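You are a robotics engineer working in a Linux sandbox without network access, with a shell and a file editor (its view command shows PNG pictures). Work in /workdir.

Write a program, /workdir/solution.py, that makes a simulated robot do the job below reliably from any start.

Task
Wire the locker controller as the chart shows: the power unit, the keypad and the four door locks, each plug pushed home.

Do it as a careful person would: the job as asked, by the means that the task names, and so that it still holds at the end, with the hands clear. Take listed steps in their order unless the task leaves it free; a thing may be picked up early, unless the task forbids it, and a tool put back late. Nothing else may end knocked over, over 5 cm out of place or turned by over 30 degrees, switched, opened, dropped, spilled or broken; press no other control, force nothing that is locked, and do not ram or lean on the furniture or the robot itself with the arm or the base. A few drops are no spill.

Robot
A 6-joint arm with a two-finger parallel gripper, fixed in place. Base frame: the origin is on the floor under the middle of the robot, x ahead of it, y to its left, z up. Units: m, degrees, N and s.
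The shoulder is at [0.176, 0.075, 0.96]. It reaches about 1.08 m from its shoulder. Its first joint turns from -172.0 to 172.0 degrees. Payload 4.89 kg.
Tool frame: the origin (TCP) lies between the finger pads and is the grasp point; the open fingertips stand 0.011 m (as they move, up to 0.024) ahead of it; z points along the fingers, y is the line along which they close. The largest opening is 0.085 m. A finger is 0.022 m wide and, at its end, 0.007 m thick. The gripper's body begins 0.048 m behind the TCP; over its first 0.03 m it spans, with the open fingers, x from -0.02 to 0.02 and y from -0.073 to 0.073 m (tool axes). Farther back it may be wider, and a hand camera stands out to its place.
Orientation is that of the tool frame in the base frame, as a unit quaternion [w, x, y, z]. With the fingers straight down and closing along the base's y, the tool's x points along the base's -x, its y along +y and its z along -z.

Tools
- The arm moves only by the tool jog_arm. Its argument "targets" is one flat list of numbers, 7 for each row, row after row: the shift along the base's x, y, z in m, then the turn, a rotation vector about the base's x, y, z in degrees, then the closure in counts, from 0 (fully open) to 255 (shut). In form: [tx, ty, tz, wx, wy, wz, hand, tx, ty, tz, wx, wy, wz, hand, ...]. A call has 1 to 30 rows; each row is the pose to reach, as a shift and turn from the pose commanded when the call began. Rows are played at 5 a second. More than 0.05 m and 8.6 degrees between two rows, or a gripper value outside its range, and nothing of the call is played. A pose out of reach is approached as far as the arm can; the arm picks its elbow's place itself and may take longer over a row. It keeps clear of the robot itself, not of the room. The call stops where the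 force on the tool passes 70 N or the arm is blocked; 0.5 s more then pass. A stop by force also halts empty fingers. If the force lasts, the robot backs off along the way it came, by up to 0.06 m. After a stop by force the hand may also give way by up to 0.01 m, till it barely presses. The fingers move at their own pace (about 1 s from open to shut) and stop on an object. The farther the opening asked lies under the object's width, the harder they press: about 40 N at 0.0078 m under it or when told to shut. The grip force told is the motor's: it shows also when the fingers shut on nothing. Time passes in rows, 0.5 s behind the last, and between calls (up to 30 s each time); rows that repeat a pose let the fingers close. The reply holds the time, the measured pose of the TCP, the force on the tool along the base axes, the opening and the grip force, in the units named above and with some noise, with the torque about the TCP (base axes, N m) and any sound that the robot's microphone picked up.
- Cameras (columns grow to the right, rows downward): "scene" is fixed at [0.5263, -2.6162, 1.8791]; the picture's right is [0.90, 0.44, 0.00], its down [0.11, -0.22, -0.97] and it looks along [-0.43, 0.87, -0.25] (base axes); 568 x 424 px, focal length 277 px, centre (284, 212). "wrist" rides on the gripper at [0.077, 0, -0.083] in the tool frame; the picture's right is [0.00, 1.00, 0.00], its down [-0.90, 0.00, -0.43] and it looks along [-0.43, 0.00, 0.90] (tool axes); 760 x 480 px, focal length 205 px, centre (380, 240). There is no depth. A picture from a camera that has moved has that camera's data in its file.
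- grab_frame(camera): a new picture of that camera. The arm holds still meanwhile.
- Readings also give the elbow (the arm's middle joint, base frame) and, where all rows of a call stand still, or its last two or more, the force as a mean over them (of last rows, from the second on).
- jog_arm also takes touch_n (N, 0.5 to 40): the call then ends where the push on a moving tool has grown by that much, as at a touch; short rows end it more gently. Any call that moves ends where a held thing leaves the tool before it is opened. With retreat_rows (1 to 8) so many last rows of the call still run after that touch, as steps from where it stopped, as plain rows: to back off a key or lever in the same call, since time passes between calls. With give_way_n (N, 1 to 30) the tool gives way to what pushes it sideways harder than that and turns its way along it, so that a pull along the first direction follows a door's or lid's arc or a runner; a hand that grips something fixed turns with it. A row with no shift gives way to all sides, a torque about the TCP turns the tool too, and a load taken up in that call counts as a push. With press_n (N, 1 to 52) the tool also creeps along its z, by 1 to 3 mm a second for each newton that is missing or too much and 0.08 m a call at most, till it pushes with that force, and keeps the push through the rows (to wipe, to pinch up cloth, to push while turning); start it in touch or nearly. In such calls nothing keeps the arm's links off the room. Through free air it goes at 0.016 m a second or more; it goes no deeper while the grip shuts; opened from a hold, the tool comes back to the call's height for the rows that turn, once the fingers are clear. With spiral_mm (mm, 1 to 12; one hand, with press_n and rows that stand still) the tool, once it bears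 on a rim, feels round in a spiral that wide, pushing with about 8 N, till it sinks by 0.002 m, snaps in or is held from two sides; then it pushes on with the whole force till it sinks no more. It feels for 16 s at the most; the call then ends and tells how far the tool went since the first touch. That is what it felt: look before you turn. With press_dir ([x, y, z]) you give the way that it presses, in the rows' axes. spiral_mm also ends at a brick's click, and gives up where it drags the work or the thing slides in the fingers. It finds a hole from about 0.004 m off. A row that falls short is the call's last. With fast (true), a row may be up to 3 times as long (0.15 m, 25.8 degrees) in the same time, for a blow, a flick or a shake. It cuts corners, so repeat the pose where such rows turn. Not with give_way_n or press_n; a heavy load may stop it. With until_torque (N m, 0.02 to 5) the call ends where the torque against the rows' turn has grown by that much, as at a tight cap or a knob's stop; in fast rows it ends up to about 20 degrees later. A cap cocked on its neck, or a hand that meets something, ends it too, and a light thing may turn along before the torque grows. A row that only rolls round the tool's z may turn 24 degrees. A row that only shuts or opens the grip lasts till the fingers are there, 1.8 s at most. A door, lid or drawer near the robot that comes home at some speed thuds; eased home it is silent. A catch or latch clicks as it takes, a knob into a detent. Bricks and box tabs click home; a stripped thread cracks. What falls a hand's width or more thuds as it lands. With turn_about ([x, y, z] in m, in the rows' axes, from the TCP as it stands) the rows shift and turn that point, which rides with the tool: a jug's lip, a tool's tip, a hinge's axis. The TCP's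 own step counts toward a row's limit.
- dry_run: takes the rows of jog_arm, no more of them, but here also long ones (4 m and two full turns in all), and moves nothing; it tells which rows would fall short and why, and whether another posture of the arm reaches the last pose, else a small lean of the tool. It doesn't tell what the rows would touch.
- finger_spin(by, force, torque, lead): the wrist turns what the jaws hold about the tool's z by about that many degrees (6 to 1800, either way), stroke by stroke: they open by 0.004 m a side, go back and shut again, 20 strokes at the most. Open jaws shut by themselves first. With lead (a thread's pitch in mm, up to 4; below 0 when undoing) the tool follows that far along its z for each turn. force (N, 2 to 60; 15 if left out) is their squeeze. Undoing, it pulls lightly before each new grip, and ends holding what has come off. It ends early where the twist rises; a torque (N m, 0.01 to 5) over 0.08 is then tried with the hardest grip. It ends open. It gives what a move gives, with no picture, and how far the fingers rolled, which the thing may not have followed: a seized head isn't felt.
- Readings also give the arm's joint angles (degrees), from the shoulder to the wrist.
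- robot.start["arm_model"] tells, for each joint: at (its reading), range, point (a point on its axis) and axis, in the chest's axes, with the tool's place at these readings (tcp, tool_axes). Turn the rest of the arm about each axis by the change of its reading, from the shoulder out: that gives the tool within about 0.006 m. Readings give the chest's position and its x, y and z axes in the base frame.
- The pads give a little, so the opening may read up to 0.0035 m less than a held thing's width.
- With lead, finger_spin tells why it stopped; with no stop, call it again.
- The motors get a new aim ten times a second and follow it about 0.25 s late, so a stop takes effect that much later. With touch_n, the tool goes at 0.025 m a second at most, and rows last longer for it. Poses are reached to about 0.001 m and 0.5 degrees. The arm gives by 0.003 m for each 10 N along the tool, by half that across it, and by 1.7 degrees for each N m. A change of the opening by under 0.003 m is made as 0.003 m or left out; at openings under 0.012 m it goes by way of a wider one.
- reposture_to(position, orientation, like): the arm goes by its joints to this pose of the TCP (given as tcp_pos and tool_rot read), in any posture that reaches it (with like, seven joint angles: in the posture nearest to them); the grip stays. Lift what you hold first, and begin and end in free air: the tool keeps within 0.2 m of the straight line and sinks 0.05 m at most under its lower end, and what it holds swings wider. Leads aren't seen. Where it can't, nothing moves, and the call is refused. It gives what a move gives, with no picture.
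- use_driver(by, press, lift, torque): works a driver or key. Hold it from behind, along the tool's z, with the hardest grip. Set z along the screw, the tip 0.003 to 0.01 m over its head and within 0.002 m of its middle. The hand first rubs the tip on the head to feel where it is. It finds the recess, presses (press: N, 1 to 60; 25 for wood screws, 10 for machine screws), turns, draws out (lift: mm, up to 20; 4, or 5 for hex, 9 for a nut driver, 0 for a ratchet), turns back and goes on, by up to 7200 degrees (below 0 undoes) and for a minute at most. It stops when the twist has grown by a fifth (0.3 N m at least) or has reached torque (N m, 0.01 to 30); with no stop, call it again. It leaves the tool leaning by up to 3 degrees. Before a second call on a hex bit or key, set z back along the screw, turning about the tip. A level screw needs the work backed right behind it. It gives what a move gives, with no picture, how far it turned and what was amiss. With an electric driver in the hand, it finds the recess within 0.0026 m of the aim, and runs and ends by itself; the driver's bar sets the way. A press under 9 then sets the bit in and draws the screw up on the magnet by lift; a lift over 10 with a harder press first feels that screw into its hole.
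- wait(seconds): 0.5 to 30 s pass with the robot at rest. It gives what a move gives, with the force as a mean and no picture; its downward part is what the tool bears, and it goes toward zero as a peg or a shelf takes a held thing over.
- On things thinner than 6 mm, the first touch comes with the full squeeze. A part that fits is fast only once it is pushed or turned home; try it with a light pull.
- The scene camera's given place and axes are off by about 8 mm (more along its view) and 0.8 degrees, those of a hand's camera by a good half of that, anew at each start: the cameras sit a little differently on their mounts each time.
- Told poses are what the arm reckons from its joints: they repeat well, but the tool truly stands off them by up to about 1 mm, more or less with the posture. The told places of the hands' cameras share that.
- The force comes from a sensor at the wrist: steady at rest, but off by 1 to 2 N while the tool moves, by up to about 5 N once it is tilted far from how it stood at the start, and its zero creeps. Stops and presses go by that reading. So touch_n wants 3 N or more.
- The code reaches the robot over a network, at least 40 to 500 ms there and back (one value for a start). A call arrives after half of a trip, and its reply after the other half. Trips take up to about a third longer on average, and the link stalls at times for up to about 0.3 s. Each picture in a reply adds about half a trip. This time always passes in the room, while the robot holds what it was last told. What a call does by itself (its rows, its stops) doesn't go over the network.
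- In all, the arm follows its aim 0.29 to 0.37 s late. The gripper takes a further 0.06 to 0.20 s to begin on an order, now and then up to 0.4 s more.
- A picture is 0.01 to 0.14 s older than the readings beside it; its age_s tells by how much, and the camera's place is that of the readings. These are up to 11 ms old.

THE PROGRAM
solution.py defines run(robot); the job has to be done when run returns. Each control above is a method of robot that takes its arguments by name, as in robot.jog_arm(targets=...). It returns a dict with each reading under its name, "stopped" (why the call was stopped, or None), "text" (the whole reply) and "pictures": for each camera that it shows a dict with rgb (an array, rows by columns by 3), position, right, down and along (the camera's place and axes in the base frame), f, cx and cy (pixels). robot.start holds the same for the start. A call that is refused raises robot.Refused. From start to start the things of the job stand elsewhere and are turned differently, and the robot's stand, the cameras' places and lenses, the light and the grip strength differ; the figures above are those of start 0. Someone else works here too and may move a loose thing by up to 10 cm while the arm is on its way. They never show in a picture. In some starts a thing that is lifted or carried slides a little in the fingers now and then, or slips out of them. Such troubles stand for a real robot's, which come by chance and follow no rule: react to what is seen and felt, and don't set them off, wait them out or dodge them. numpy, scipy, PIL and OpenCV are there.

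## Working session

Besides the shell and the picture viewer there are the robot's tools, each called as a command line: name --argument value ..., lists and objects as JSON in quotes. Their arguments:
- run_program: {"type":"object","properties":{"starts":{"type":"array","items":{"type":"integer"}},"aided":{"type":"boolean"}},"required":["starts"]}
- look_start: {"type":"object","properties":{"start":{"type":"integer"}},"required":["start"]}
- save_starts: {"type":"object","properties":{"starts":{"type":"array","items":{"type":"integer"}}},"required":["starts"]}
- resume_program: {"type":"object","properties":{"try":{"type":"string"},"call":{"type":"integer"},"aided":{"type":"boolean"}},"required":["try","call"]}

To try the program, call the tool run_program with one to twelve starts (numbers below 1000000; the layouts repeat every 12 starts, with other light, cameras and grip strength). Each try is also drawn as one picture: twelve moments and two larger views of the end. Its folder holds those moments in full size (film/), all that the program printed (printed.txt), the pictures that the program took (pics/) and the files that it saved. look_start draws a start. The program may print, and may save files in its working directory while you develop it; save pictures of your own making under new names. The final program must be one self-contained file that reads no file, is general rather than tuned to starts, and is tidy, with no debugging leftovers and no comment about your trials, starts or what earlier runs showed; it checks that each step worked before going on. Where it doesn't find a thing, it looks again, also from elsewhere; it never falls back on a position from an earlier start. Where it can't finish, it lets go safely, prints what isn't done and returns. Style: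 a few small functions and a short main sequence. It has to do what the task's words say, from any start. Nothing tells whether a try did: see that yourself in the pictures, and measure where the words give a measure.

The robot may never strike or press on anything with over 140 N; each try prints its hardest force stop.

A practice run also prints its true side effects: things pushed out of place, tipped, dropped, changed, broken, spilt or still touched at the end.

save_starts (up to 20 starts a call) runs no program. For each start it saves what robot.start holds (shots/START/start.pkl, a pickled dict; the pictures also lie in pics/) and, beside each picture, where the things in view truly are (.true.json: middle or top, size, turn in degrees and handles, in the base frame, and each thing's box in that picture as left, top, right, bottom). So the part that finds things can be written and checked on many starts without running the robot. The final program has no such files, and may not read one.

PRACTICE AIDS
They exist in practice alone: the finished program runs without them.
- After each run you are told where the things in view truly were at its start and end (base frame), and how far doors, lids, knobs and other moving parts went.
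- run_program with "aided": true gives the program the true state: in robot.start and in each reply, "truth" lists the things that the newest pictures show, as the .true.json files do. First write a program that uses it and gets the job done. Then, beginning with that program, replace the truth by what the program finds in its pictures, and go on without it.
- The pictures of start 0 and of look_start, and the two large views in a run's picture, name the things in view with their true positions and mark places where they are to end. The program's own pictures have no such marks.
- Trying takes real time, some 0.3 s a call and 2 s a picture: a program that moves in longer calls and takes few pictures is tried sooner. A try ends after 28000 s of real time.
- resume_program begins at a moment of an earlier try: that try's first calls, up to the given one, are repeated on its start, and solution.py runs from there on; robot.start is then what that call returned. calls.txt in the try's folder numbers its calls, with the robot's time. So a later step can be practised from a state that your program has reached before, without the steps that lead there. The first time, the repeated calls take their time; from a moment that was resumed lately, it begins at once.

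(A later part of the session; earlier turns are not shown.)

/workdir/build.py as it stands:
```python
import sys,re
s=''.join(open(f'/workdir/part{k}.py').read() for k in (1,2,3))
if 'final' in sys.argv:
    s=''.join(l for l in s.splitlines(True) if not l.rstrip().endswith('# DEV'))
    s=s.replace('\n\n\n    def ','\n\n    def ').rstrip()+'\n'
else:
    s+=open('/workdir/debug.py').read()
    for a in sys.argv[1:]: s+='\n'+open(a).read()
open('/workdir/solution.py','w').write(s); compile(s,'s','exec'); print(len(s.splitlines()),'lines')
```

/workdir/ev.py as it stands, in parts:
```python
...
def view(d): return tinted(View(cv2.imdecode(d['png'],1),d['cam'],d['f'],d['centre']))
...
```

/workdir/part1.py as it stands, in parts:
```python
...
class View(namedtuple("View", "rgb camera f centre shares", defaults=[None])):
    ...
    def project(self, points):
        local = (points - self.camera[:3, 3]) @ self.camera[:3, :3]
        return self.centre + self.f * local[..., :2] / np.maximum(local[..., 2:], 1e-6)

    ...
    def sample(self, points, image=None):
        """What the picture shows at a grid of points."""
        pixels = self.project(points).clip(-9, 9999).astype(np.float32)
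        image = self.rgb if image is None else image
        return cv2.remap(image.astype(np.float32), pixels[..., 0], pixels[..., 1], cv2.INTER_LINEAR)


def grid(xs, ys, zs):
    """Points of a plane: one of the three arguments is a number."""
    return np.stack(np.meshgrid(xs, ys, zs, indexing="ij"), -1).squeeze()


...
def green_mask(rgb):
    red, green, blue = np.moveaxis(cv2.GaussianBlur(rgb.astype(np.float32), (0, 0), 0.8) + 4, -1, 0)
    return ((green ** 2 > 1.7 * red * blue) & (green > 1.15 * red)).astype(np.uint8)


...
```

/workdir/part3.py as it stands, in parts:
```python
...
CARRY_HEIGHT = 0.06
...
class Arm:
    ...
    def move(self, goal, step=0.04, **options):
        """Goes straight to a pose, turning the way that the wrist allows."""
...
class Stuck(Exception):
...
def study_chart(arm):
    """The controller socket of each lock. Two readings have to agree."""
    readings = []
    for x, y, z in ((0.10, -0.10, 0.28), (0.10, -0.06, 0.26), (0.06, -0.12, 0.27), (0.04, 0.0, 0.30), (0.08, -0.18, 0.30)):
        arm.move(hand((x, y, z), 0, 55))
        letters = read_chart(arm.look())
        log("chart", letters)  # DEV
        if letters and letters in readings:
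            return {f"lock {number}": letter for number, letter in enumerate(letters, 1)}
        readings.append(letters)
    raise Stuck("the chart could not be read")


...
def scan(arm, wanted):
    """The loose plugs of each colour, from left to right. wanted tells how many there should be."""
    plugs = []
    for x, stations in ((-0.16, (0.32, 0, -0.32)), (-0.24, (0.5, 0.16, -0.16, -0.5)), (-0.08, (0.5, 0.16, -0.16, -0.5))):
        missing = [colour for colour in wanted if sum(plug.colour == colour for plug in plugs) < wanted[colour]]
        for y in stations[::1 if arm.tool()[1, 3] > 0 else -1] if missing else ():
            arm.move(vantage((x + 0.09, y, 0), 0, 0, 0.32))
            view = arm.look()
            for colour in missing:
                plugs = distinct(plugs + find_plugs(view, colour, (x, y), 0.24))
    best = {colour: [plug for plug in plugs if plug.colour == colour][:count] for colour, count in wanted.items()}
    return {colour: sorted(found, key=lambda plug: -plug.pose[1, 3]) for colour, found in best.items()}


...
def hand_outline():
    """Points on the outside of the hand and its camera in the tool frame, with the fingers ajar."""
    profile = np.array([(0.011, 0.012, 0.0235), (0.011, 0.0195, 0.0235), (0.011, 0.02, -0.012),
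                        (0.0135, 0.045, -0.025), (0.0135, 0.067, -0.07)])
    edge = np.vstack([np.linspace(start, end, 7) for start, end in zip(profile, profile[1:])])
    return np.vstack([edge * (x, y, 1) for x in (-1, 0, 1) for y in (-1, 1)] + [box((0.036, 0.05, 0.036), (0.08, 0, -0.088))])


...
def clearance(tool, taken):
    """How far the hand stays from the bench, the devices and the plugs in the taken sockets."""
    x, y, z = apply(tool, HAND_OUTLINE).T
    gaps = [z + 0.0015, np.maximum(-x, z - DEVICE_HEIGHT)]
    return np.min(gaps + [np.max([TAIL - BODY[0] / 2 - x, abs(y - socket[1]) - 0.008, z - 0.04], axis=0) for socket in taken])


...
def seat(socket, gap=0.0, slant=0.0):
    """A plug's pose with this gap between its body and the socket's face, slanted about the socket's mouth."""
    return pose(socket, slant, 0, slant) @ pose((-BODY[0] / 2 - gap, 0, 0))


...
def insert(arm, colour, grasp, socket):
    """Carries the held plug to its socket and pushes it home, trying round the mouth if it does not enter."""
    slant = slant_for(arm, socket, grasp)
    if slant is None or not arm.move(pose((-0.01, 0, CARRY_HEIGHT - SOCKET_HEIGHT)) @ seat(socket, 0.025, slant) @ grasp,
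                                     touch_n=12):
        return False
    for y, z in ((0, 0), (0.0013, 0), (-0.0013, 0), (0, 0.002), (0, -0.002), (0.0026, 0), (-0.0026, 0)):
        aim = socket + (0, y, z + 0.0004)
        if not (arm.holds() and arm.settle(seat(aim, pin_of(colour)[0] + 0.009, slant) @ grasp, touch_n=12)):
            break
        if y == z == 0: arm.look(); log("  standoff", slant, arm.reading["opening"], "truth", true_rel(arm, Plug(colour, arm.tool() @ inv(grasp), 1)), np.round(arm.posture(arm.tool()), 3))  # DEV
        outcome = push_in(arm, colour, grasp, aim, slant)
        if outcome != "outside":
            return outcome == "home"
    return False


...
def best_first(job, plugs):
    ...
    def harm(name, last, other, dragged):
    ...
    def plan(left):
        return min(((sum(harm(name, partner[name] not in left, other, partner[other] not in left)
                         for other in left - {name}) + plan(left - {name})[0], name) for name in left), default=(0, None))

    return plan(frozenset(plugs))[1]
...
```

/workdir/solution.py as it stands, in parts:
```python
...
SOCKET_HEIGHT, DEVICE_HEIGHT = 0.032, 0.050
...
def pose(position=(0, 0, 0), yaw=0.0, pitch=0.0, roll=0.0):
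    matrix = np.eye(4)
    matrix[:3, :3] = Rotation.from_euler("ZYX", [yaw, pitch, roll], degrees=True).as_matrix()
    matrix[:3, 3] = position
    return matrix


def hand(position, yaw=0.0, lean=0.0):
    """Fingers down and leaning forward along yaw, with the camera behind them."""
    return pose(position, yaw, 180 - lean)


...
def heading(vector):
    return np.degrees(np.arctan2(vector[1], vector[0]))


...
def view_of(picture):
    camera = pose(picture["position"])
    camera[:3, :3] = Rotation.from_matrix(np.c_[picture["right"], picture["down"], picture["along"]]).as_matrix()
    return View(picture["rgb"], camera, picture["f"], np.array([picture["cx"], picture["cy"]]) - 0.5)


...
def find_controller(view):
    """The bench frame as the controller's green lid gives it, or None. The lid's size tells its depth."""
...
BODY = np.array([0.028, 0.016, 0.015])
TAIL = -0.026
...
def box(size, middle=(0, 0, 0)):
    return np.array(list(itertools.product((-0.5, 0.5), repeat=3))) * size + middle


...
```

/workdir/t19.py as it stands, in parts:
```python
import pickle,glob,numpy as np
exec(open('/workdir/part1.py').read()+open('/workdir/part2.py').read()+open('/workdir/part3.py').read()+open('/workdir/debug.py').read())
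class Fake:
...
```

```bash
cd /workdir && python3 - <<'EOF'
s = open('part3.py').read()
def sub(a, b):
    global s
    assert s.count(a) == 1, a
    s = s.replace(a, b)
sub('''    for x, y, z in ((0.10, -0.10, 0.28), (0.10, -0.06, 0.26), (0.06, -0.12, 0.27), (0.04, 0.0, 0.30), (0.08, -0.18, 0.30)):
        arm.move(hand((x, y, z), 0, 55))''', '''    for position in ((0.1, -0.1, 0.28), (0.1, -0.06, 0.26), (0.06, -0.12, 0.27), (0.04, 0, 0.3), (0.08, -0.18, 0.3)):
        arm.move(hand(position, 0, 55))''')
sub('''    plugs = []
    for x, stations in ((-0.16, (0.32, 0, -0.32)), (-0.24, (0.5, 0.16, -0.16, -0.5)), (-0.08, (0.5, 0.16, -0.16, -0.5))):
''', '''    plugs, wide = [], (0.5, 0.16, -0.16, -0.5)
    for x, stations in ((-0.16, (0.32, 0, -0.32)), (-0.24, wide), (-0.08, wide)):
''')
sub('''    return np.vstack([edge * (x, y, 1) for x in (-1, 0, 1) for y in (-1, 1)] + [box((0.036, 0.05, 0.036), (0.08, 0, -0.088))])
''', '''    camera = box((0.036, 0.05, 0.036), (0.08, 0, -0.088))
    return np.vstack([edge * (x, y, 1) for x in (-1, 0, 1) for y in (-1, 1)] + [camera])
''')
sub('''    gaps = [z + 0.0015, np.maximum(-x, z - DEVICE_HEIGHT)]
    return np.min(gaps + [np.max([TAIL - BODY[0] / 2 - x, abs(y - socket[1]) - 0.008, z - 0.04], axis=0) for socket in taken])
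''', '''    plugs = [np.max([TAIL - BODY[0] / 2 - x, abs(y - socket[1]) - 0.008, z - 0.04], axis=0) for socket in taken]
    return np.min([z + 0.0015, np.maximum(-x, z - DEVICE_HEIGHT), *plugs])
''')
sub('''    if slant is None or not arm.move(pose((-0.01, 0, CARRY_HEIGHT - SOCKET_HEIGHT)) @ seat(socket, 0.025, slant) @ grasp,
                                     touch_n=12):
''', '''    raised = pose((-0.01, 0, CARRY_HEIGHT - SOCKET_HEIGHT))
    if slant is None or not arm.move(raised @ seat(socket, 0.025, slant) @ grasp, touch_n=12):
''')
sub('''        return min(((sum(harm(name, partner[name] not in left, other, partner[other] not in left)
                         for other in left - {name}) + plan(left - {name})[0], name) for name in left), default=(0, None))
''', '''        costs = {name: sum(harm(name, partner[name] not in left, other, partner[other] not in left)
                           for other in left - {name}) + plan(left - {name})[0] for name in left}
        return min(((cost, name) for name, cost in costs.items()), default=(0, None))
''')
open('part3.py', 'w').write(s)
EOF
python3 build.py final; awk 'length>120' solution.py | wc -l; sed -n 20,40p runs/022_start36/calls.txt | cut -c1-200; grep -c snap runs/022_start36/calls.txt; sed -n '/-- arm$/,/-- looking round/p' solution.py | head -40
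```

```text
949 lines
0
20 31.9 s jog_arm
21 32.2 s grab_frame
22 35.1 s jog_arm
23 35.4 s grab_frame
24 37.7 s jog_arm
25 38.0 s grab_frame
26 41.7 s jog_arm
27 41.9 s grab_frame
28 44.8 s jog_arm
29 45.1 s grab_frame
30 47.5 s jog_arm
31 47.8 s grab_frame
32 50.2 s jog_arm
33 50.5 s grab_frame
34 55.1 s jog_arm
35 55.4 s grab_frame
36 59.8 s jog_arm
37 60.1 s grab_frame
38 64.5 s jog_arm
39 64.8 s grab_frame
40 67.6 s jog_arm
0
# ---------------------------------------------------------------- arm

SHUT, AJAR, OPEN = 255, 182, 130
FULL_STRETCH = 0.814
WRIST_RANGE = 170
CARRY_HEIGHT = 0.06
MOST_FAILURES = 30


class Arm:
    """The robot, moved and read in the bench frame."""

    def __init__(self, robot):
        self.robot, self.reading = robot, robot.start
        self.bench, self.mount, self.closure = np.eye(4), np.zeros(6), SHUT
        self.sounds = ""

    def tool(self):
        matrix = pose(self.reading["tcp_pos"])
        matrix[:3, :3] = Rotation.from_quat(np.roll(self.reading["tool_rot"], -1)).as_matrix()
        return inv(self.bench) @ matrix

    def holds(self):
        return self.closure == SHUT and self.reading["opening"] > 0.013

    def look(self):
        picture = self.robot.grab_frame(camera="wrist")["pictures"]["wrist"]
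        return tinted(view_of(picture).moved(inv(self.bench), twist(self.mount)))

    def posture(self, tool):
        """At this tool pose: the span from shoulder to wrist (m) and the last joint's angle."""
        tool = self.bench @ tool
        wrist = tool[:3, 3] - 0.2421 * tool[:3, 2] - (0.06, 0, 0.96)
        turn = np.arctan2(wrist[1], wrist[0]) - np.arcsin(0.134 / max(norm(wrist[:2]), 0.134))
        side = np.array([-np.sin(turn), np.cos(turn), 0])
        link = np.cross(tool[:3, 2], side)
        link /= norm(link)
        return norm(wrist - 0.134 * side - 0.1 * link), heading((tool[:3, 1] @ side, tool[:3, 1] @ link))

    def in_reach(self, tool):
```

run_program --starts '[48,49,50,51,52,53,54,55,56,57,58,59]'

```text
start 48: the program ran to its end; ended at 756 s after 392 calls; force stops 0; side effects: none; picture: runs/023_start48/film.png
truly, at the start (base frame, m): black lead middle [0.532, 0.328, 0.743]; black plug middle [0.657, 0.19, 0.747], turned -137.0 degrees; white lead middle [0.9, -0.049, 0.743]; white plug middle [0.747, 0.056, 0.747], turned 55.0 degrees; white plug middle [1.052, -0.156, 0.747], turned -125.0 degrees; red lead middle [0.49, 0.295, 0.743]; red plug middle [0.624, 0.164, 0.747], turned -137.0 degrees; yellow lead middle [0.639, 0.191, 0.743]; yellow plug middle [0.483, 0.295, 0.747], turned 56.0 degrees; yellow plug middle [0.794, 0.085, 0.747], turned -124.0 degrees; green lead middle [0.755, -0.088, 0.745]; green plug middle [0.641, 0.061, 0.747], turned 34.0 degrees; green plug middle [0.852, -0.249, 0.747], turned -146.0 degrees; blue lead middle [0.85, -0.154, 0.743]; blue plug middle [0.704, -0.036, 0.747], turned 51.0 degrees; blue plug middle [0.994, -0.273, 0.747], turned -129.0 degrees
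truly, at the end (base frame, m): black lead middle [0.584, 0.293, 0.762]; black plug middle [0.725, 0.23, 0.772], turned -47.0 degrees; white lead middle [0.924, -0.058, 0.76]; white plug middle [0.867, 0.088, 0.772], turned -44.0 degrees; white plug middle [1.071, -0.116, 0.772], turned -48.0 degrees; red lead middle [0.635, 0.209, 0.758]; red plug middle [0.782, 0.174, 0.772], turned -47.0 degrees; yellow lead middle [0.695, 0.148, 0.755]; yellow plug middle [0.84, 0.118, 0.772], turned -46.0 degrees; green lead middle [0.784, 0.058, 0.759]; green plug middle [0.755, 0.203, 0.772], turned -45.0 degrees; green plug middle [0.928, 0.03, 0.772], turned -45.0 degrees; blue lead middle [0.845, 0.0, 0.761]; blue plug middle [0.811, 0.146, 0.772], turned -44.0 degrees; blue plug middle [0.992, -0.034, 0.772], turned -46.0 degrees; wiring chart middle [1.027, 0.341, 0.873], turned -36.0 degrees
All twelve plugs are home.

start 49: the program ran to its end; ended at 880 s after 451 calls; force stops 0; side effects: none; picture: runs/023_start49/film.png
truly, at the start (base frame, m): black lead middle [0.568, 0.297, 0.743]; black plug middle [0.422, 0.412, 0.747], turned 51.0 degrees; black plug middle [0.712, 0.18, 0.747], turned -129.0 degrees; white lead middle [0.89, -0.011, 0.743]; white plug middle [0.787, 0.143, 0.747], turned 33.0 degrees; red lead middle [0.484, 0.278, 0.743]; red plug middle [0.361, 0.421, 0.747], turned 41.0 degrees; red plug middle [0.605, 0.135, 0.747], turned -139.0 degrees; yellow lead middle [0.491, 0.154, 0.743]; yellow plug middle [0.361, 0.289, 0.747], turned 44.0 degrees; yellow plug middle [0.62, 0.018, 0.747], turned -136.0 degrees; green lead middle [0.876, -0.078, 0.743]; green plug middle [0.771, 0.077, 0.747], turned 34.0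 degrees; green plug middle [0.979, -0.235, 0.747], turned -146.0 degrees; blue lead middle [0.903, -0.168, 0.743]; blue plug middle [0.799, -0.012, 0.747], turned 38.0 degrees
truly, at the end (base frame, m): black lead middle [0.58, 0.29, 0.761]; black plug middle [0.725, 0.23, 0.772], turned -46.0 degrees; white lead middle [0.926, -0.057, 0.76]; white plug middle [0.867, 0.088, 0.772], turned -44.0 degrees; white plug middle [1.071, -0.116, 0.772], turned -46.0 degrees; red lead middle [0.638, 0.209, 0.758]; red plug middle [0.783, 0.175, 0.771], turned -45.0 degrees; yellow lead middle [0.695, 0.146, 0.759]; yellow plug middle [0.84, 0.118, 0.771], turned -45.0 degrees; green lead middle [0.785, 0.059, 0.754]; green plug middle [0.755, 0.203, 0.772], turned -45.0 degrees; green plug middle [0.928, 0.03, 0.772], turned -45.0 degrees; blue lead middle [0.846, 0.0, 0.756]; blue plug middle [0.811, 0.146, 0.772], turned -44.0 degrees; blue plug middle [0.992, -0.034, 0.772], turned -45.0 degrees; wiring chart middle [1.024, 0.304, 0.873], turned -43.0 degrees
All twelve plugs are home.

start 50: the program ran to its end; ended at 751 s after 384 calls; force stops 0; side effects: none; picture: runs/023_start50/film.png
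truly, at the start (base frame, m): black lead middle [0.645, 0.34, 0.743]; black plug middle [0.52, 0.477, 0.747], turned 42.0 degrees; black plug middle [0.768, 0.201, 0.747], turned -138.0 degrees; white lead middle [0.925, -0.021, 0.743]; white plug middle [0.783, 0.098, 0.747], turned 50.0 degrees; red lead middle [0.513, 0.277, 0.743]; red plug middle [0.377, 0.407, 0.747], turned 46.0 degrees; red plug middle [0.647, 0.147, 0.747], turned -134.0 degrees; yellow lead middle [0.422, 0.33, 0.743]; yellow plug middle [0.301, 0.474, 0.747], turned 43.0 degrees; yellow plug middle [0.558, 0.2, 0.747], turned -137.0 degrees; green lead middle [0.814, 0.013, 0.743]; green plug middle [0.704, 0.166, 0.747], turned 40.0 degrees; blue plug middle [0.746, 0.021, 0.747], turned 46.0 degrees
truly, at the end (base frame, m): black plug middle [0.725, 0.301, 0.772], turned -45.0 degrees; white lead middle [0.926, 0.014, 0.761]; white plug middle [0.867, 0.159, 0.772], turned -45.0 degrees; white plug middle [1.072, -0.046, 0.772], turned -46.0 degrees; red lead middle [0.696, 0.218, 0.757]; red plug middle [0.84, 0.189, 0.772], turned -46.0 degrees; yellow lead middle [0.637, 0.28, 0.759]; yellow plug middle [0.783, 0.246, 0.772], turned -45.0 degrees; green lead middle [0.782, 0.127, 0.755]; green plug middle [0.755, 0.274, 0.772], turned -45.0 degrees; green plug middle [0.928, 0.101, 0.772], turned -45.0 degrees; blue lead middle [0.845, 0.071, 0.76]; blue plug middle [0.811, 0.217, 0.772], turned -45.0 degrees; blue plug middle [0.992, 0.037, 0.772], turned -45.0 degrees; wiring chart middle [1.058, 0.383, 0.873], turned -39.0 degrees
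All twelve plugs are home.

start 51: the program ran to its end; ended at 962 s after 479 calls; force stops 0; side effects: none; picture: runs/023_start51/film.png
truly, at the start (base frame, m): black lead middle [0.607, 0.348, 0.743]; black plug middle [0.498, 0.497, 0.747], turned 36.0 degrees; black plug middle [0.715, 0.196, 0.747], turned -144.0 degrees; white lead middle [0.858, 0.116, 0.743]; white plug middle [0.728, 0.248, 0.747], turned 44.0 degrees; white plug middle [0.986, -0.018, 0.747], turned -136.0 degrees; red lead middle [0.536, 0.273, 0.743]; red plug middle [0.426, 0.425, 0.747], turned 35.0 degrees; red plug middle [0.643, 0.119, 0.747], turned -145.0 degrees; yellow lead middle [0.465, 0.325, 0.743]; yellow plug middle [0.373, 0.488, 0.747], turned 31.0 degrees; yellow plug middle [0.566, 0.167, 0.747], turned -149.0 degrees; green lead middle [0.908, -0.033, 0.743]; green plug middle [0.799, 0.12, 0.747], turned 35.0 degrees; green plug middle [1.016, -0.186, 0.747], turned -145.0 degrees; blue lead middle [0.883, -0.107, 0.743]
truly, at the end (base frame, m): black lead middle [0.58, 0.36, 0.76]; black plug middle [0.725, 0.301, 0.772], turned -46.0 degrees; white lead middle [0.926, 0.014, 0.762]; white plug middle [0.867, 0.159, 0.772], turned -44.0 degrees; white plug middle [1.071, -0.046, 0.772], turned -46.0 degrees; red lead middle [0.696, 0.218, 0.757]; red plug middle [0.84, 0.189, 0.772], turned -46.0 degrees; yellow lead middle [0.637, 0.28, 0.757]; yellow plug middle [0.783, 0.246, 0.772], turned -45.0 degrees; green lead middle [0.785, 0.13, 0.756]; green plug middle [0.755, 0.274, 0.772], turned -45.0 degrees; green plug middle [0.928, 0.101, 0.772], turned -46.0 degrees; blue lead middle [0.845, 0.071, 0.76]; blue plug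 middle [0.812, 0.217, 0.772], turned -44.0 degrees; blue plug middle [0.992, 0.037, 0.772], turned -45.0 degrees
All twelve plugs are home.

start 52: the program ran to its end; ended at 925 s after 451 calls; force stops 0; side effects: none; picture: runs/023_start52/film.png
truly, at the start (base frame, m): black lead middle [0.603, 0.325, 0.743]; black plug middle [0.467, 0.452, 0.747], turned 47.0 degrees; black plug middle [0.737, 0.197, 0.747], turned -133.0 degrees; white lead middle [0.917, -0.001, 0.743]; white plug middle [0.781, 0.126, 0.747], turned 46.0 degrees; red lead middle [0.561, 0.221, 0.743]; red plug middle [0.399, 0.317, 0.747], turned 59.0 degrees; red plug middle [0.72, 0.123, 0.747], turned -121.0 degrees; yellow lead middle [0.406, 0.292, 0.743]; yellow plug middle [0.302, 0.448, 0.747], turned 35.0 degrees; yellow plug middle [0.519, 0.142, 0.747], turned -145.0 degrees; green lead middle [0.806, 0.059, 0.743]; green plug middle [0.663, 0.18, 0.747], turned 50.0 degrees; blue lead middle [0.883, -0.155, 0.743]; blue plug middle [0.733, -0.042, 0.747], turned 53.0 degrees
truly, at the end (base frame, m): white lead middle [0.886, -0.02, 0.762]; white plug middle [0.831, 0.123, 0.772], turned -41.0 degrees; white plug middle [1.035, -0.081, 0.772], turned -47.0 degrees; red lead middle [0.66, 0.183, 0.756]; red plug middle [0.804, 0.154, 0.772], turned -46.0 degrees; yellow lead middle [0.601, 0.245, 0.759]; yellow plug middle [0.748, 0.21, 0.772], turned -45.0 degrees; green lead middle [0.75, 0.094, 0.755]; green plug middle [0.72, 0.238, 0.772], turned -45.0 degrees; green plug middle [0.893, 0.065, 0.772], turned -45.0 degrees; blue lead middle [0.809, 0.035, 0.761]; blue plug middle [0.775, 0.181, 0.772], turned -45.0 degrees; blue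 plug middle [0.956, 0.002, 0.772], turned -45.0 degrees
All twelve plugs are home.

start 53: the program ran to its end; ended at 772 s after 385 calls; force stops 0; side effects: none; picture: runs/023_start53/film.png
truly, at the start (base frame, m): black lead middle [0.577, 0.275, 0.743]; black plug middle [0.434, 0.392, 0.747], turned 50.0 degrees; black plug middle [0.72, 0.155, 0.747], turned -130.0 degrees; white lead middle [0.784, 0.062, 0.743]; white plug middle [0.63, 0.16, 0.747], turned 62.0 degrees; red lead middle [0.418, 0.283, 0.743]; red plug middle [0.279, 0.41, 0.747], turned 47.0 degrees; red plug middle [0.555, 0.156, 0.747], turned -133.0 degrees; yellow lead middle [0.393, 0.217, 0.743]; yellow plug middle [0.267, 0.356, 0.747], turned 42.0 degrees; yellow plug middle [0.517, 0.077, 0.747], turned -138.0 degrees; blue lead middle [0.663, -0.018, 0.743]; blue plug middle [0.539, 0.123, 0.747], turned 41.0 degrees; blue plug middle [0.786, -0.159, 0.747], turned -139.0 degrees
truly, at the end (base frame, m): white lead middle [0.856, 0.014, 0.76]; white plug middle [0.796, 0.159, 0.772], turned -45.0 degrees; white plug middle [1.001, -0.046, 0.772], turned -46.0 degrees; red plug middle [0.712, 0.246, 0.772], turned -45.0 degrees; yellow lead middle [0.624, 0.217, 0.759]; yellow plug middle [0.769, 0.189, 0.772], turned -45.0 degrees; green lead middle [0.776, 0.072, 0.756]; green plug middle [0.741, 0.217, 0.772], turned -45.0 degrees; green plug middle [0.921, 0.037, 0.772], turned -45.0 degrees; blue lead middle [0.713, 0.129, 0.757]; blue plug middle [0.857, 0.101, 0.772], turned -45.0 degrees
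All twelve plugs are home.

start 54: the program ran to its end; ended at 836 s after 424 calls; force stops 0; side effects: none; picture: runs/023_start54/film.png
truly, at the start (base frame, m): black lead middle [0.554, 0.382, 0.743]; black plug middle [0.402, 0.488, 0.747], turned 55.0 degrees; black plug middle [0.705, 0.274, 0.747], turned -125.0 degrees; white lead middle [0.785, 0.089, 0.743]; white plug middle [0.669, 0.233, 0.747], turned 38.0 degrees; white plug middle [0.899, -0.057, 0.747], turned -142.0 degrees; red lead middle [0.474, 0.288, 0.743]; red plug middle [0.337, 0.416, 0.747], turned 47.0 degrees; red plug middle [0.609, 0.158, 0.747], turned -133.0 degrees; yellow lead middle [0.394, 0.293, 0.743]; yellow plug middle [0.524, 0.158, 0.747], turned -136.0 degrees; green lead middle [0.77, 0.043, 0.743]; green plug middle [0.651, 0.188, 0.747], turned 39.0 degrees; green plug middle [0.886, -0.104, 0.747], turned -141.0 degrees; blue lead middle [0.866, -0.059, 0.743]; blue plug middle [0.707, 0.04, 0.747], turned 58.0 degrees
truly, at the end (base frame, m): black plug middle [0.69, 0.337, 0.772], turned -46.0 degrees; white lead middle [0.891, 0.049, 0.76]; white plug middle [0.831, 0.194, 0.772], turned -44.0 degrees; white plug middle [1.036, -0.01, 0.772], turned -46.0 degrees; red lead middle [0.66, 0.254, 0.756]; red plug middle [0.804, 0.225, 0.772], turned -46.0 degrees; yellow lead middle [0.602, 0.315, 0.759]; yellow plug middle [0.748, 0.281, 0.772], turned -45.0 degrees; green lead middle [0.749, 0.165, 0.755]; green plug middle [0.719, 0.309, 0.772], turned -44.0 degrees; green plug middle [0.893, 0.136, 0.772], turned -45.0 degrees; blue lead middle [0.809, 0.107, 0.759]; blue plug middle [0.776, 0.252, 0.771], turned -45.0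 degrees; blue plug middle [0.956, 0.072, 0.772], turned -46.0 degrees
All twelve plugs are home.

start 55: the program ran to its end; ended at 809 s after 389 calls; force stops 0; side effects: none; picture: runs/023_start55/film.png
truly, at the start (base frame, m): black lead middle [0.544, 0.385, 0.743]; black plug middle [0.428, 0.529, 0.747], turned 38.0 degrees; black plug middle [0.66, 0.242, 0.747], turned -143.0 degrees; white lead middle [0.882, 0.095, 0.743]; white plug middle [0.764, 0.237, 0.747], turned 39.0 degrees; white plug middle [0.999, -0.049, 0.747], turned -141.0 degrees; red lead middle [0.532, 0.27, 0.743]; red plug middle [0.381, 0.383, 0.747], turned 53.0 degrees; red plug middle [0.68, 0.156, 0.747], turned -127.0 degrees; yellow lead middle [0.466, 0.391, 0.744]; yellow plug middle [0.638, 0.317, 0.748], turned -109.0 degrees; green lead middle [0.868, -0.013, 0.744]; green plug middle [0.74, 0.121, 0.747], turned 43.0 degrees; green plug middle [0.999, -0.143, 0.747], turned -136.0 degrees; blue lead middle [0.908, -0.042, 0.743]; blue plug middle [0.995, -0.207, 0.747], turned -152.0 degrees
truly, at the end (base frame, m): black lead middle [0.58, 0.36, 0.759]; black plug middle [0.725, 0.301, 0.772], turned -46.0 degrees; white lead middle [0.928, 0.016, 0.756]; white plug middle [0.867, 0.159, 0.772], turned -45.0 degrees; white plug middle [1.071, -0.046, 0.772], turned -46.0 degrees; red lead middle [0.696, 0.217, 0.758]; red plug middle [0.84, 0.189, 0.772], turned -45.0 degrees; yellow lead middle [0.638, 0.281, 0.756]; yellow plug middle [0.783, 0.246, 0.772], turned -45.0 degrees; green lead middle [0.784, 0.129, 0.757]; green plug middle [0.755, 0.274, 0.772], turned -45.0 degrees; green plug middle [0.928, 0.101, 0.772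], turned -45.0 degrees; blue lead middle [0.846, 0.072, 0.756]; blue plug middle [0.811, 0.217, 0.772], turned -44.0 degrees; blue plug middle [0.992, 0.037, 0.772], turned -45.0 degrees; wiring chart middle [1.015, 0.388, 0.873], turned -47.0 degrees
All twelve plugs are home.

start 56: the program ran to its end; ended at 19 s after 11 calls; force stops 0; side effects: none; picture: runs/023_start56/film.png
truly, at the start (base frame, m): black lead middle [0.819, -0.229, 0.743]; black plug middle [0.942, -0.089, 0.747], turned -42.0 degrees; black plug middle [0.694, -0.366, 0.747], turned 138.0 degrees; white lead middle [0.411, -0.606, 0.743]; white plug middle [0.568, -0.508, 0.747], turned -58.0 degrees; red lead middle [0.72, -0.298, 0.743]; red plug middle [0.592, -0.435, 0.747], turned 138.0 degrees; yellow lead middle [0.734, -0.114, 0.743]; yellow plug middle [0.871, 0.014, 0.747], turned -47.0 degrees; yellow plug middle [0.596, -0.24, 0.747], turned 133.0 degrees; green lead middle [0.39, -0.474, 0.744]; green plug middle [0.477, -0.307, 0.747], turned -25.0 degrees; blue lead middle [0.373, -0.436, 0.743]; blue plug middle [0.538, -0.347, 0.747], turned -60.0 degrees
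truly, at the end (base frame, m): black lead middle [0.819, -0.229, 0.743]; black plug middle [0.942, -0.089, 0.747], turned -42.0 degrees; black plug middle [0.694, -0.366, 0.747], turned 138.0 degrees; white lead middle [0.411, -0.606, 0.743]; white plug middle [0.568, -0.508, 0.747], turned -58.0 degrees; white plug middle [0.253, -0.702, 0.747], turned 122.0 degrees; red lead middle [0.72, -0.298, 0.743]; red plug middle [0.592, -0.435, 0.747], turned 138.0 degrees; yellow lead middle [0.734, -0.114, 0.743]; yellow plug middle [0.871, 0.014, 0.747], turned -47.0 degrees; yellow plug middle [0.596, -0.24, 0.747], turned 133.0 degrees; green lead middle [0.39, -0.474, 0.744]; green plug middle [0.477, -0.307, 0.747], turned -25.0 degrees; green plug middle [0.272, -0.617, 0.747], turned 133.0 degrees; blue lead middle [0.373, -0.436, 0.743]; blue plug middle [0.538, -0.347, 0.747], turned -60.0 degrees
Stopped: row 1 steps farther than a row can; nothing moved
Not done: no plug is home in power unit, lock 1, lock 2, POWER, A, B, C, D, KEYS, lock 3, lock 4, keypad.

start 57: the program ran to its end; ended at 893 s after 438 calls; force stops 0; side effects: none; picture: runs/023_start57/film.png
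truly, at the start (base frame, m): black lead middle [0.542, 0.259, 0.744]; black plug middle [0.398, 0.375, 0.747], turned 51.0 degrees; black plug middle [0.684, 0.139, 0.747], turned -129.0 degrees; white lead middle [0.879, -0.041, 0.745]; white plug middle [0.726, 0.072, 0.747], turned 49.0 degrees; red lead middle [0.582, 0.206, 0.743]; red plug middle [0.487, 0.368, 0.747], turned 30.0 degrees; red plug middle [0.674, 0.044, 0.747], turned -150.0 degrees; yellow lead middle [0.444, 0.239, 0.743]; yellow plug middle [0.592, 0.124, 0.747], turned -128.0 degrees; green lead middle [0.886, -0.132, 0.743]; green plug middle [0.802, 0.035, 0.747], turned 26.0 degrees; green plug middle [0.968, -0.301, 0.747], turned -154.0 degrees; blue lead middle [0.771, -0.098, 0.743]; blue plug middle [0.622, 0.015, 0.747], turned 53.0 degrees; blue plug middle [0.919, -0.213, 0.748], turned -128.0 degrees
truly, at the end (base frame, m): black plug middle [0.69, 0.195, 0.772], turned -46.0 degrees; white lead middle [0.888, -0.092, 0.76]; white plug middle [0.831, 0.053, 0.772], turned -44.0 degrees; white plug middle [1.036, -0.152, 0.772], turned -46.0 degrees; red lead middle [0.66, 0.112, 0.756]; red plug middle [0.804, 0.083, 0.772], turned -46.0 degrees; yellow lead middle [0.601, 0.174, 0.759]; yellow plug middle [0.748, 0.14, 0.772], turned -45.0 degrees; green lead middle [0.814, -0.033, 0.755]; green plug middle [0.776, 0.111, 0.772], turned -45.0 degrees; green plug middle [0.956, -0.069, 0.772], turned -45.0 degrees; blue lead middle [0.748, 0.023, 0.761]; blue plug middle [0.72, 0.168, 0.772], turned -45.0 degrees; blue plug middle [0.893, -0.005, 0.772], turned -45.0 degrees
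All twelve plugs are home.

start 58: the program ran to its end; ended at 857 s after 386 calls; force stops 0; side effects: none; picture: runs/023_start58/film.png
truly, at the start (base frame, m): black lead middle [0.549, 0.37, 0.743]; black plug middle [0.42, 0.503, 0.747], turned 44.0 degrees; white lead middle [0.842, -0.005, 0.743]; white plug middle [0.722, 0.135, 0.747], turned 40.0 degrees; red lead middle [0.492, 0.305, 0.743]; red plug middle [0.359, 0.438, 0.747], turned 45.0 degrees; red plug middle [0.623, 0.172, 0.747], turned -135.0 degrees; yellow lead middle [0.401, 0.214, 0.743]; yellow plug middle [0.271, 0.35, 0.747], turned 43.0 degrees; yellow plug middle [0.528, 0.077, 0.747], turned -137.0 degrees; green lead middle [0.908, -0.089, 0.745]; green plug middle [0.736, -0.008, 0.747], turned 57.0 degrees; blue lead middle [0.816, -0.072, 0.743]; blue plug middle [0.707, 0.08, 0.747], turned 35.0 degrees; blue plug middle [0.924, -0.226, 0.747], turned -145.0 degrees; wiring chart middle [0.86, 0.435, 0.873], turned -41.0 degrees
truly, at the end (base frame, m): black plug middle [0.69, 0.266, 0.772], turned -45.0 degrees; white lead middle [0.892, -0.021, 0.758]; white plug middle [0.831, 0.124, 0.772], turned -45.0 degrees; white plug middle [1.036, -0.081, 0.772], turned -46.0 degrees; red lead middle [0.603, 0.246, 0.756]; red plug middle [0.748, 0.21, 0.772], turned -45.0 degrees; yellow lead middle [0.66, 0.182, 0.759]; yellow plug middle [0.804, 0.154, 0.772], turned -45.0 degrees; green lead middle [0.825, 0.068, 0.758]; green plug middle [0.776, 0.182, 0.772], turned -45.0 degrees; green plug middle [0.956, 0.002, 0.772], turned -46.0 degrees; blue lead middle [0.748, 0.094, 0.757]; blue plug middle [0.72, 0.238, 0.772], turned -44.0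 degrees; blue plug middle [0.893, 0.065, 0.772], turned -45.0 degrees
All twelve plugs are home.

start 59: the program ran to its end; ended at 819 s after 379 calls; force stops 0; side effects: none; picture: runs/023_start59/film.png
truly, at the start (base frame, m): black lead middle [0.602, 0.292, 0.743]; black plug middle [0.466, 0.419, 0.747], turned 47.0 degrees; black plug middle [0.737, 0.165, 0.747], turned -133.0 degrees; white lead middle [0.79, 0.043, 0.743]; white plug middle [0.651, 0.165, 0.747], turned 48.0 degrees; white plug middle [0.928, -0.081, 0.747], turned -132.0 degrees; red lead middle [0.427, 0.344, 0.743]; red plug middle [0.326, 0.503, 0.747], turned 32.0 degrees; red plug middle [0.526, 0.186, 0.747], turned -148.0 degrees; yellow lead middle [0.446, 0.148, 0.743]; yellow plug middle [0.316, 0.283, 0.747], turned 44.0 degrees; yellow plug middle [0.574, 0.011, 0.747], turned -136.0 degrees; green lead middle [0.909, -0.073, 0.743]; green plug middle [0.754, 0.032, 0.747], turned 57.0 degrees
truly, at the end (base frame, m): white lead middle [0.856, 0.013, 0.76]; white plug middle [0.795, 0.158, 0.772], turned -44.0 degrees; white plug middle [1.001, -0.046, 0.772], turned -45.0 degrees; red plug middle [0.712, 0.246, 0.772], turned -45.0 degrees; yellow lead middle [0.624, 0.217, 0.759]; yellow plug middle [0.769, 0.189, 0.771], turned -45.0 degrees; green lead middle [0.776, 0.071, 0.756]; green plug middle [0.741, 0.217, 0.772], turned -45.0 degrees; green plug middle [0.921, 0.037, 0.772], turned -46.0 degrees; blue lead middle [0.713, 0.13, 0.757]; blue plug middle [0.857, 0.101, 0.772], turned -45.0 degrees; wiring chart middle [0.917, 0.376, 0.873], turned -53.0 degrees
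All twelve plugs are home.
```

```bash
cd /workdir && cp solution.py solution_023.py && cat runs/023_start56/calls.txt; ls runs/023_start56/pics; head -12 runs/022_start44/calls.txt; cat > t20.py <<'EOF'
import json,glob,sys
exec(open('/workdir/solution_023.py').read())
def load(f):
    j=json.load(open(f[:-4]+'.json')); j['rgb']=cv2.imread(f)[...,::-1].copy(); return j
if __name__=='__main__':
  for run in sys.argv[1:]:
    ims=[]
    for f in sorted(glob.glob(f'runs/{run}/pics/0[01]*_wrist.png'))[1:6]:
        j=load(f); v=view_of(j); b=find_controller(v); ims.append(j['rgb'][::-1,::-1,::-1])
        print(f,np.round(j['position'],3),None if b is None else (b[:3,3].round(3),round(heading(b[:,0]))))
    cv2.imwrite('pics/v.png',np.vstack([np.hstack((ims+[ims[0]*0]*4)[k:k+2]) for k in (0,2)]))
EOF
python3 t20.py 022_start44 023_start56
```

```text
1 1.7 s jog_arm
2 1.8 s grab_frame
3 5.3 s jog_arm
4 5.4 s grab_frame
5 10.3 s jog_arm
6 11.8 s jog_arm
7 11.9 s grab_frame
8 15.1 s jog_arm
9 17.1 s jog_arm
10 18.6 s jog_arm
000_scene.json
000_scene.png
000_wrist.json
000_wrist.png
002_wrist.json
002_wrist.png
005_wrist.json
005_wrist.png
009_wrist.json
009_wrist.png
1 3.3 s jog_arm
2 3.3 s grab_frame
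3 7.0 s jog_arm
4 7.1 s grab_frame
5 9.3 s jog_arm
6 9.4 s grab_frame
7 10.9 s jog_arm
8 11.0 s grab_frame
9 13.2 s jog_arm
10 14.9 s jog_arm
11 14.9 s grab_frame
12 17.5 s jog_arm
runs/022_start44/pics/002_wrist.png [4.510e-01 1.000e-03 1.203e+00] (array([ 0.621, -0.485,  0.752]), -44)
runs/022_start44/pics/005_wrist.png [ 0.514 -0.381  1.063] (array([ 0.624, -0.486,  0.747]), -45)
runs/022_start44/pics/007_wrist.png [ 0.545 -0.547  1.013] None
runs/022_start44/pics/009_wrist.png [ 0.574 -0.519  0.993] None
runs/022_start44/pics/013_wrist.png [ 0.551 -0.412  0.914] (array([ 0.626, -0.487,  0.745]), -45)
runs/023_start56/pics/002_wrist.png [4.500e-01 1.000e-03 1.203e+00] None
runs/023_start56/pics/005_wrist.png [0.318 0.319 1.202] None
runs/023_start56/pics/009_wrist.png [ 0.318 -0.318  1.203] None
```

View /workdir/pics/v.png

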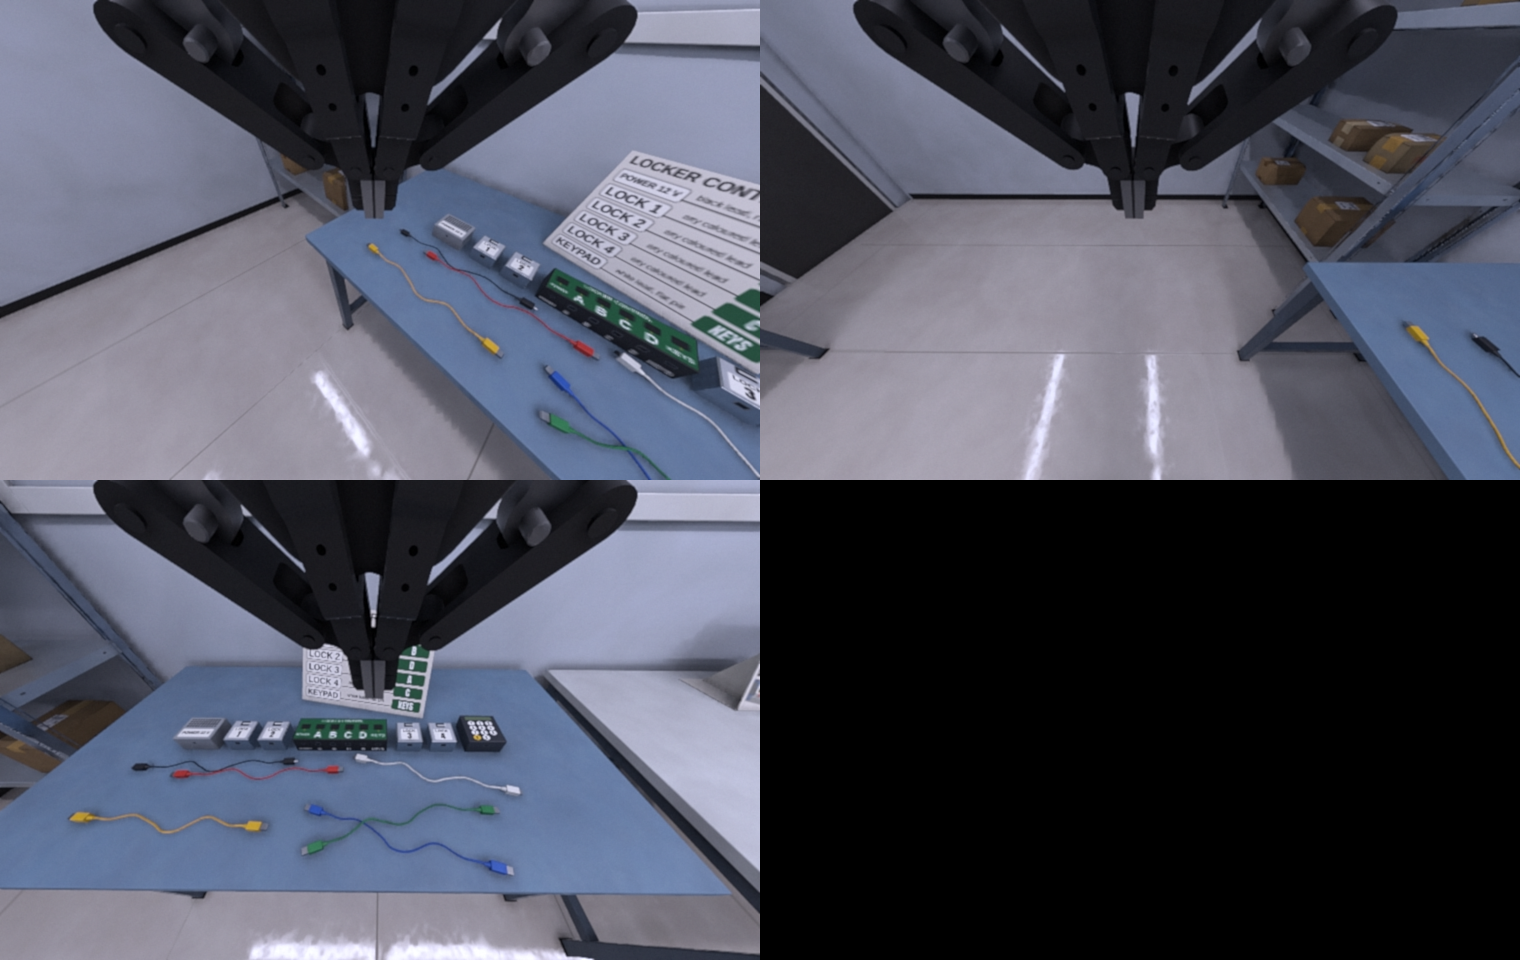

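```bash
cd /workdir && cat > t21.py <<'EOF'
exec(open('t20.py').read().split("if __name__")[0])
for f in ['runs/023_start56/pics/002_wrist.png','runs/023_start56/pics/009_wrist.png','runs/022_start44/pics/002_wrist.png']:
    j=load(f); view=view_of(j)
    step, eye = 0.002, view.camera[:3, 3]
    points = grid(np.arange(-0.6, 1.3, step), np.arange(-1.3, 1.3, step), 0.8)
    s=view.sample(points); g=green_mask(s)
    mask = cv2.morphologyEx(g, cv2.MORPH_CLOSE, np.ones((5, 5)))
    print(f, 'green px', np.median(s[g>0],0), g.sum())
    for contour in cv2.findContours(mask, cv2.RETR_EXTERNAL, cv2.CHAIN_APPROX_NONE)[0]:
        if len(contour)>60: print('  ',np.round(cv2.minAreaRect(contour)[1])*2, np.round(cv2.minAreaRect(contour)[0]))
    if '009' in f:
        c=view.project(np.array([0.65,-0.51,0.79])).astype(int)
        crop=j['rgb'][c[1]-30:c[1]+30,c[0]-70:c[0]+70]
        m=green_mask(j['rgb'])[c[1]-30:c[1]+30,c[0]-70:c[0]+70]
        cv2.imwrite('pics/v.png',cv2.resize(np.vstack([crop[::-1,::-1,::-1],np.dstack([m[::-1,::-1]*255]*3)]),None,fx=6,fy=6,interpolation=cv2.INTER_NEAREST))
EOF
python3 t21.py; ls shots | wc -l
```

```text
runs/023_start56/pics/002_wrist.png green px [38.33496 78.      62.34375] 3764
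   [32. 70.] [243. 641.]
   [94. 68.] [431. 650.]
   [36. 64.] [286. 621.]
   [130.  70.] [389. 607.]
runs/023_start56/pics/009_wrist.png green px [40.679688 78.8125   64.05469 ] 6630
   [32. 80.] [160. 712.]
   [44. 82.] [142. 683.]
   [42. 64.] [210. 680.]
   [36. 48.] [249. 651.]
   [38. 62.] [193. 651.]
   [36. 50.] [233. 626.]
   [134.  72.] [414. 646.]
   [94. 70.] [372. 602.]
runs/022_start44/pics/002_wrist.png green px [26.96875  60.302734 40.09082 ] 4386
   [36. 68.] [265. 627.]
   [32. 62.] [305. 610.]
   [248.  78.] [392. 626.]
   [68. 14.] [468. 519.]
12
```

View /workdir/pics/v.png

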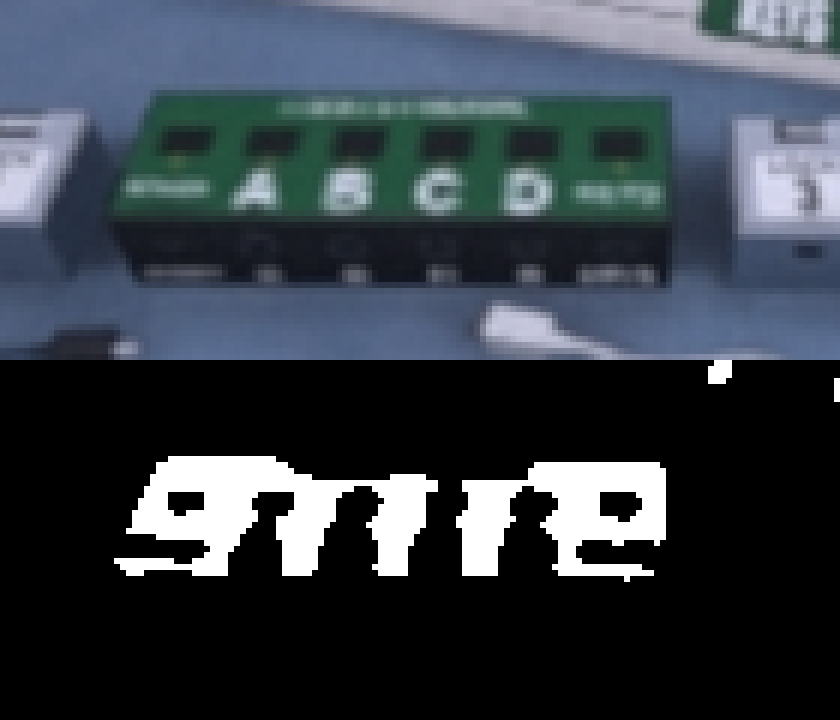

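save_starts --starts '[1000,1001,1002,1003,1004,1005,1006,1007,1008,1009,1010,1011,1012,1013,1014,1015,1016,1017,1018,1019]'

```text
shots/1000: start.pkl, pics/000_scene.true.json, pics/000_wrist.true.json
shots/1001: start.pkl, pics/000_scene.true.json, pics/000_wrist.true.json
shots/1002: start.pkl, pics/000_scene.true.json, pics/000_wrist.true.json
shots/1003: start.pkl, pics/000_scene.true.json, pics/000_wrist.true.json
shots/1004: start.pkl, pics/000_scene.true.json, pics/000_wrist.true.json
shots/1005: start.pkl, pics/000_scene.true.json, pics/000_wrist.true.json
shots/1006: start.pkl, pics/000_scene.true.json, pics/000_wrist.true.json
shots/1007: start.pkl, pics/000_scene.true.json, pics/000_wrist.true.json
shots/1008: start.pkl, pics/000_scene.true.json, pics/000_wrist.true.json
shots/1009: start.pkl, pics/000_scene.true.json, pics/000_wrist.true.json
shots/1010: start.pkl, pics/000_scene.true.json, pics/000_wrist.true.json
shots/1011: start.pkl, pics/000_scene.true.json, pics/000_wrist.true.json
shots/1012: start.pkl, pics/000_scene.true.json, pics/000_wrist.true.json
shots/1013: start.pkl, pics/000_scene.true.json, pics/000_wrist.true.json
shots/1014: start.pkl, pics/000_scene.true.json, pics/000_wrist.true.json
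shots/1015: start.pkl, pics/000_scene.true.json, pics/000_wrist.true.json
shots/1016: start.pkl, pics/000_scene.true.json, pics/000_wrist.true.json
shots/1017: start.pkl, pics/000_scene.true.json, pics/000_wrist.true.json
shots/1018: start.pkl, pics/000_scene.true.json, pics/000_wrist.true.json
shots/1019: start.pkl, pics/000_scene.true.json, pics/000_wrist.true.json
```

```bash
cd /workdir && cat > t22.py <<'EOF'
exec(open('t20.py').read().split("if __name__")[0])
for d in sorted(glob.glob('runs/0[12][2823]_start*'),key=lambda d:int(d.split('start')[1])):
    if d[5:8] not in ('012','018','022','023'): continue
    j=load(d+'/pics/002_wrist.png'); L=np.log(cv2.GaussianBlur(j['rgb'].astype(np.float32),(0,0),0.8)+4)
    G=2*L[...,1]-L[...,0]-L[...,2]
    j2=load(d+'/pics/005_wrist.png'); L2=np.log(cv2.GaussianBlur(j2['rgb'].astype(np.float32),(0,0),0.8)+4); G2=2*L2[...,1]-L2[...,0]-L2[...,2]
    print(d[5:],f"{np.median(G):.2f} {np.median(G2):.2f} p99.5 {np.percentile(G2,99.5):.2f} r/g {np.median(L[...,0]-L[...,1]):.2f} bright {np.median(j2['rgb']):.0f}",end=' | ' if int(d.split('start')[1])%2==0 else '\n')
EOF
python3 t22.py
```

```text
012_start12 0.02 0.04 p99.5 1.11 r/g -0.02 bright 125 | 012_start13 0.04 0.05 p99.5 1.10 r/g 0.03 bright 109
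012_start14 0.02 0.03 p99.5 1.14 r/g -0.03 bright 90 | 012_start15 0.05 0.07 p99.5 1.14 r/g -0.10 bright 120
012_start16 0.01 0.02 p99.5 1.10 r/g -0.08 bright 116 | 012_start17 0.02 0.03 p99.5 1.11 r/g -0.08 bright 121
012_start18 0.00 0.01 p99.5 1.09 r/g -0.04 bright 105 | 012_start19 -0.05 -0.04 p99.5 1.05 r/g -0.00 bright 105
012_start20 0.00 0.01 p99.5 1.11 r/g -0.02 bright 93 | 012_start21 0.04 0.05 p99.5 1.13 r/g -0.07 bright 106
012_start22 0.05 0.06 p99.5 1.16 r/g -0.12 bright 98 | 012_start23 0.02 0.04 p99.5 1.12 r/g -0.02 bright 118
018_start24 0.04 0.05 p99.5 1.11 r/g -0.06 bright 99 | 018_start25 -0.00 0.01 p99.5 1.07 r/g 0.01 bright 105
018_start26 0.00 0.01 p99.5 1.10 r/g -0.04 bright 102 | 018_start27 0.02 0.03 p99.5 1.13 r/g -0.04 bright 90Traceback (most recent call last):
  File "/workdir/t22.py", line 6, in <module>
    j2=load(d+'/pics/005_wrist.png'); L2=np.log(cv2.GaussianBlur(j2['rgb'].astype(np.float32),(0,0),0.8)+4); G2=2*L2[...,1]-L2[...,0]-L2[...,2]
  File "<string>", line 4, in load
FileNotFoundError: [Errno 2] No such file or directory: 'runs/018_start28/pics/005_wrist.json'
```

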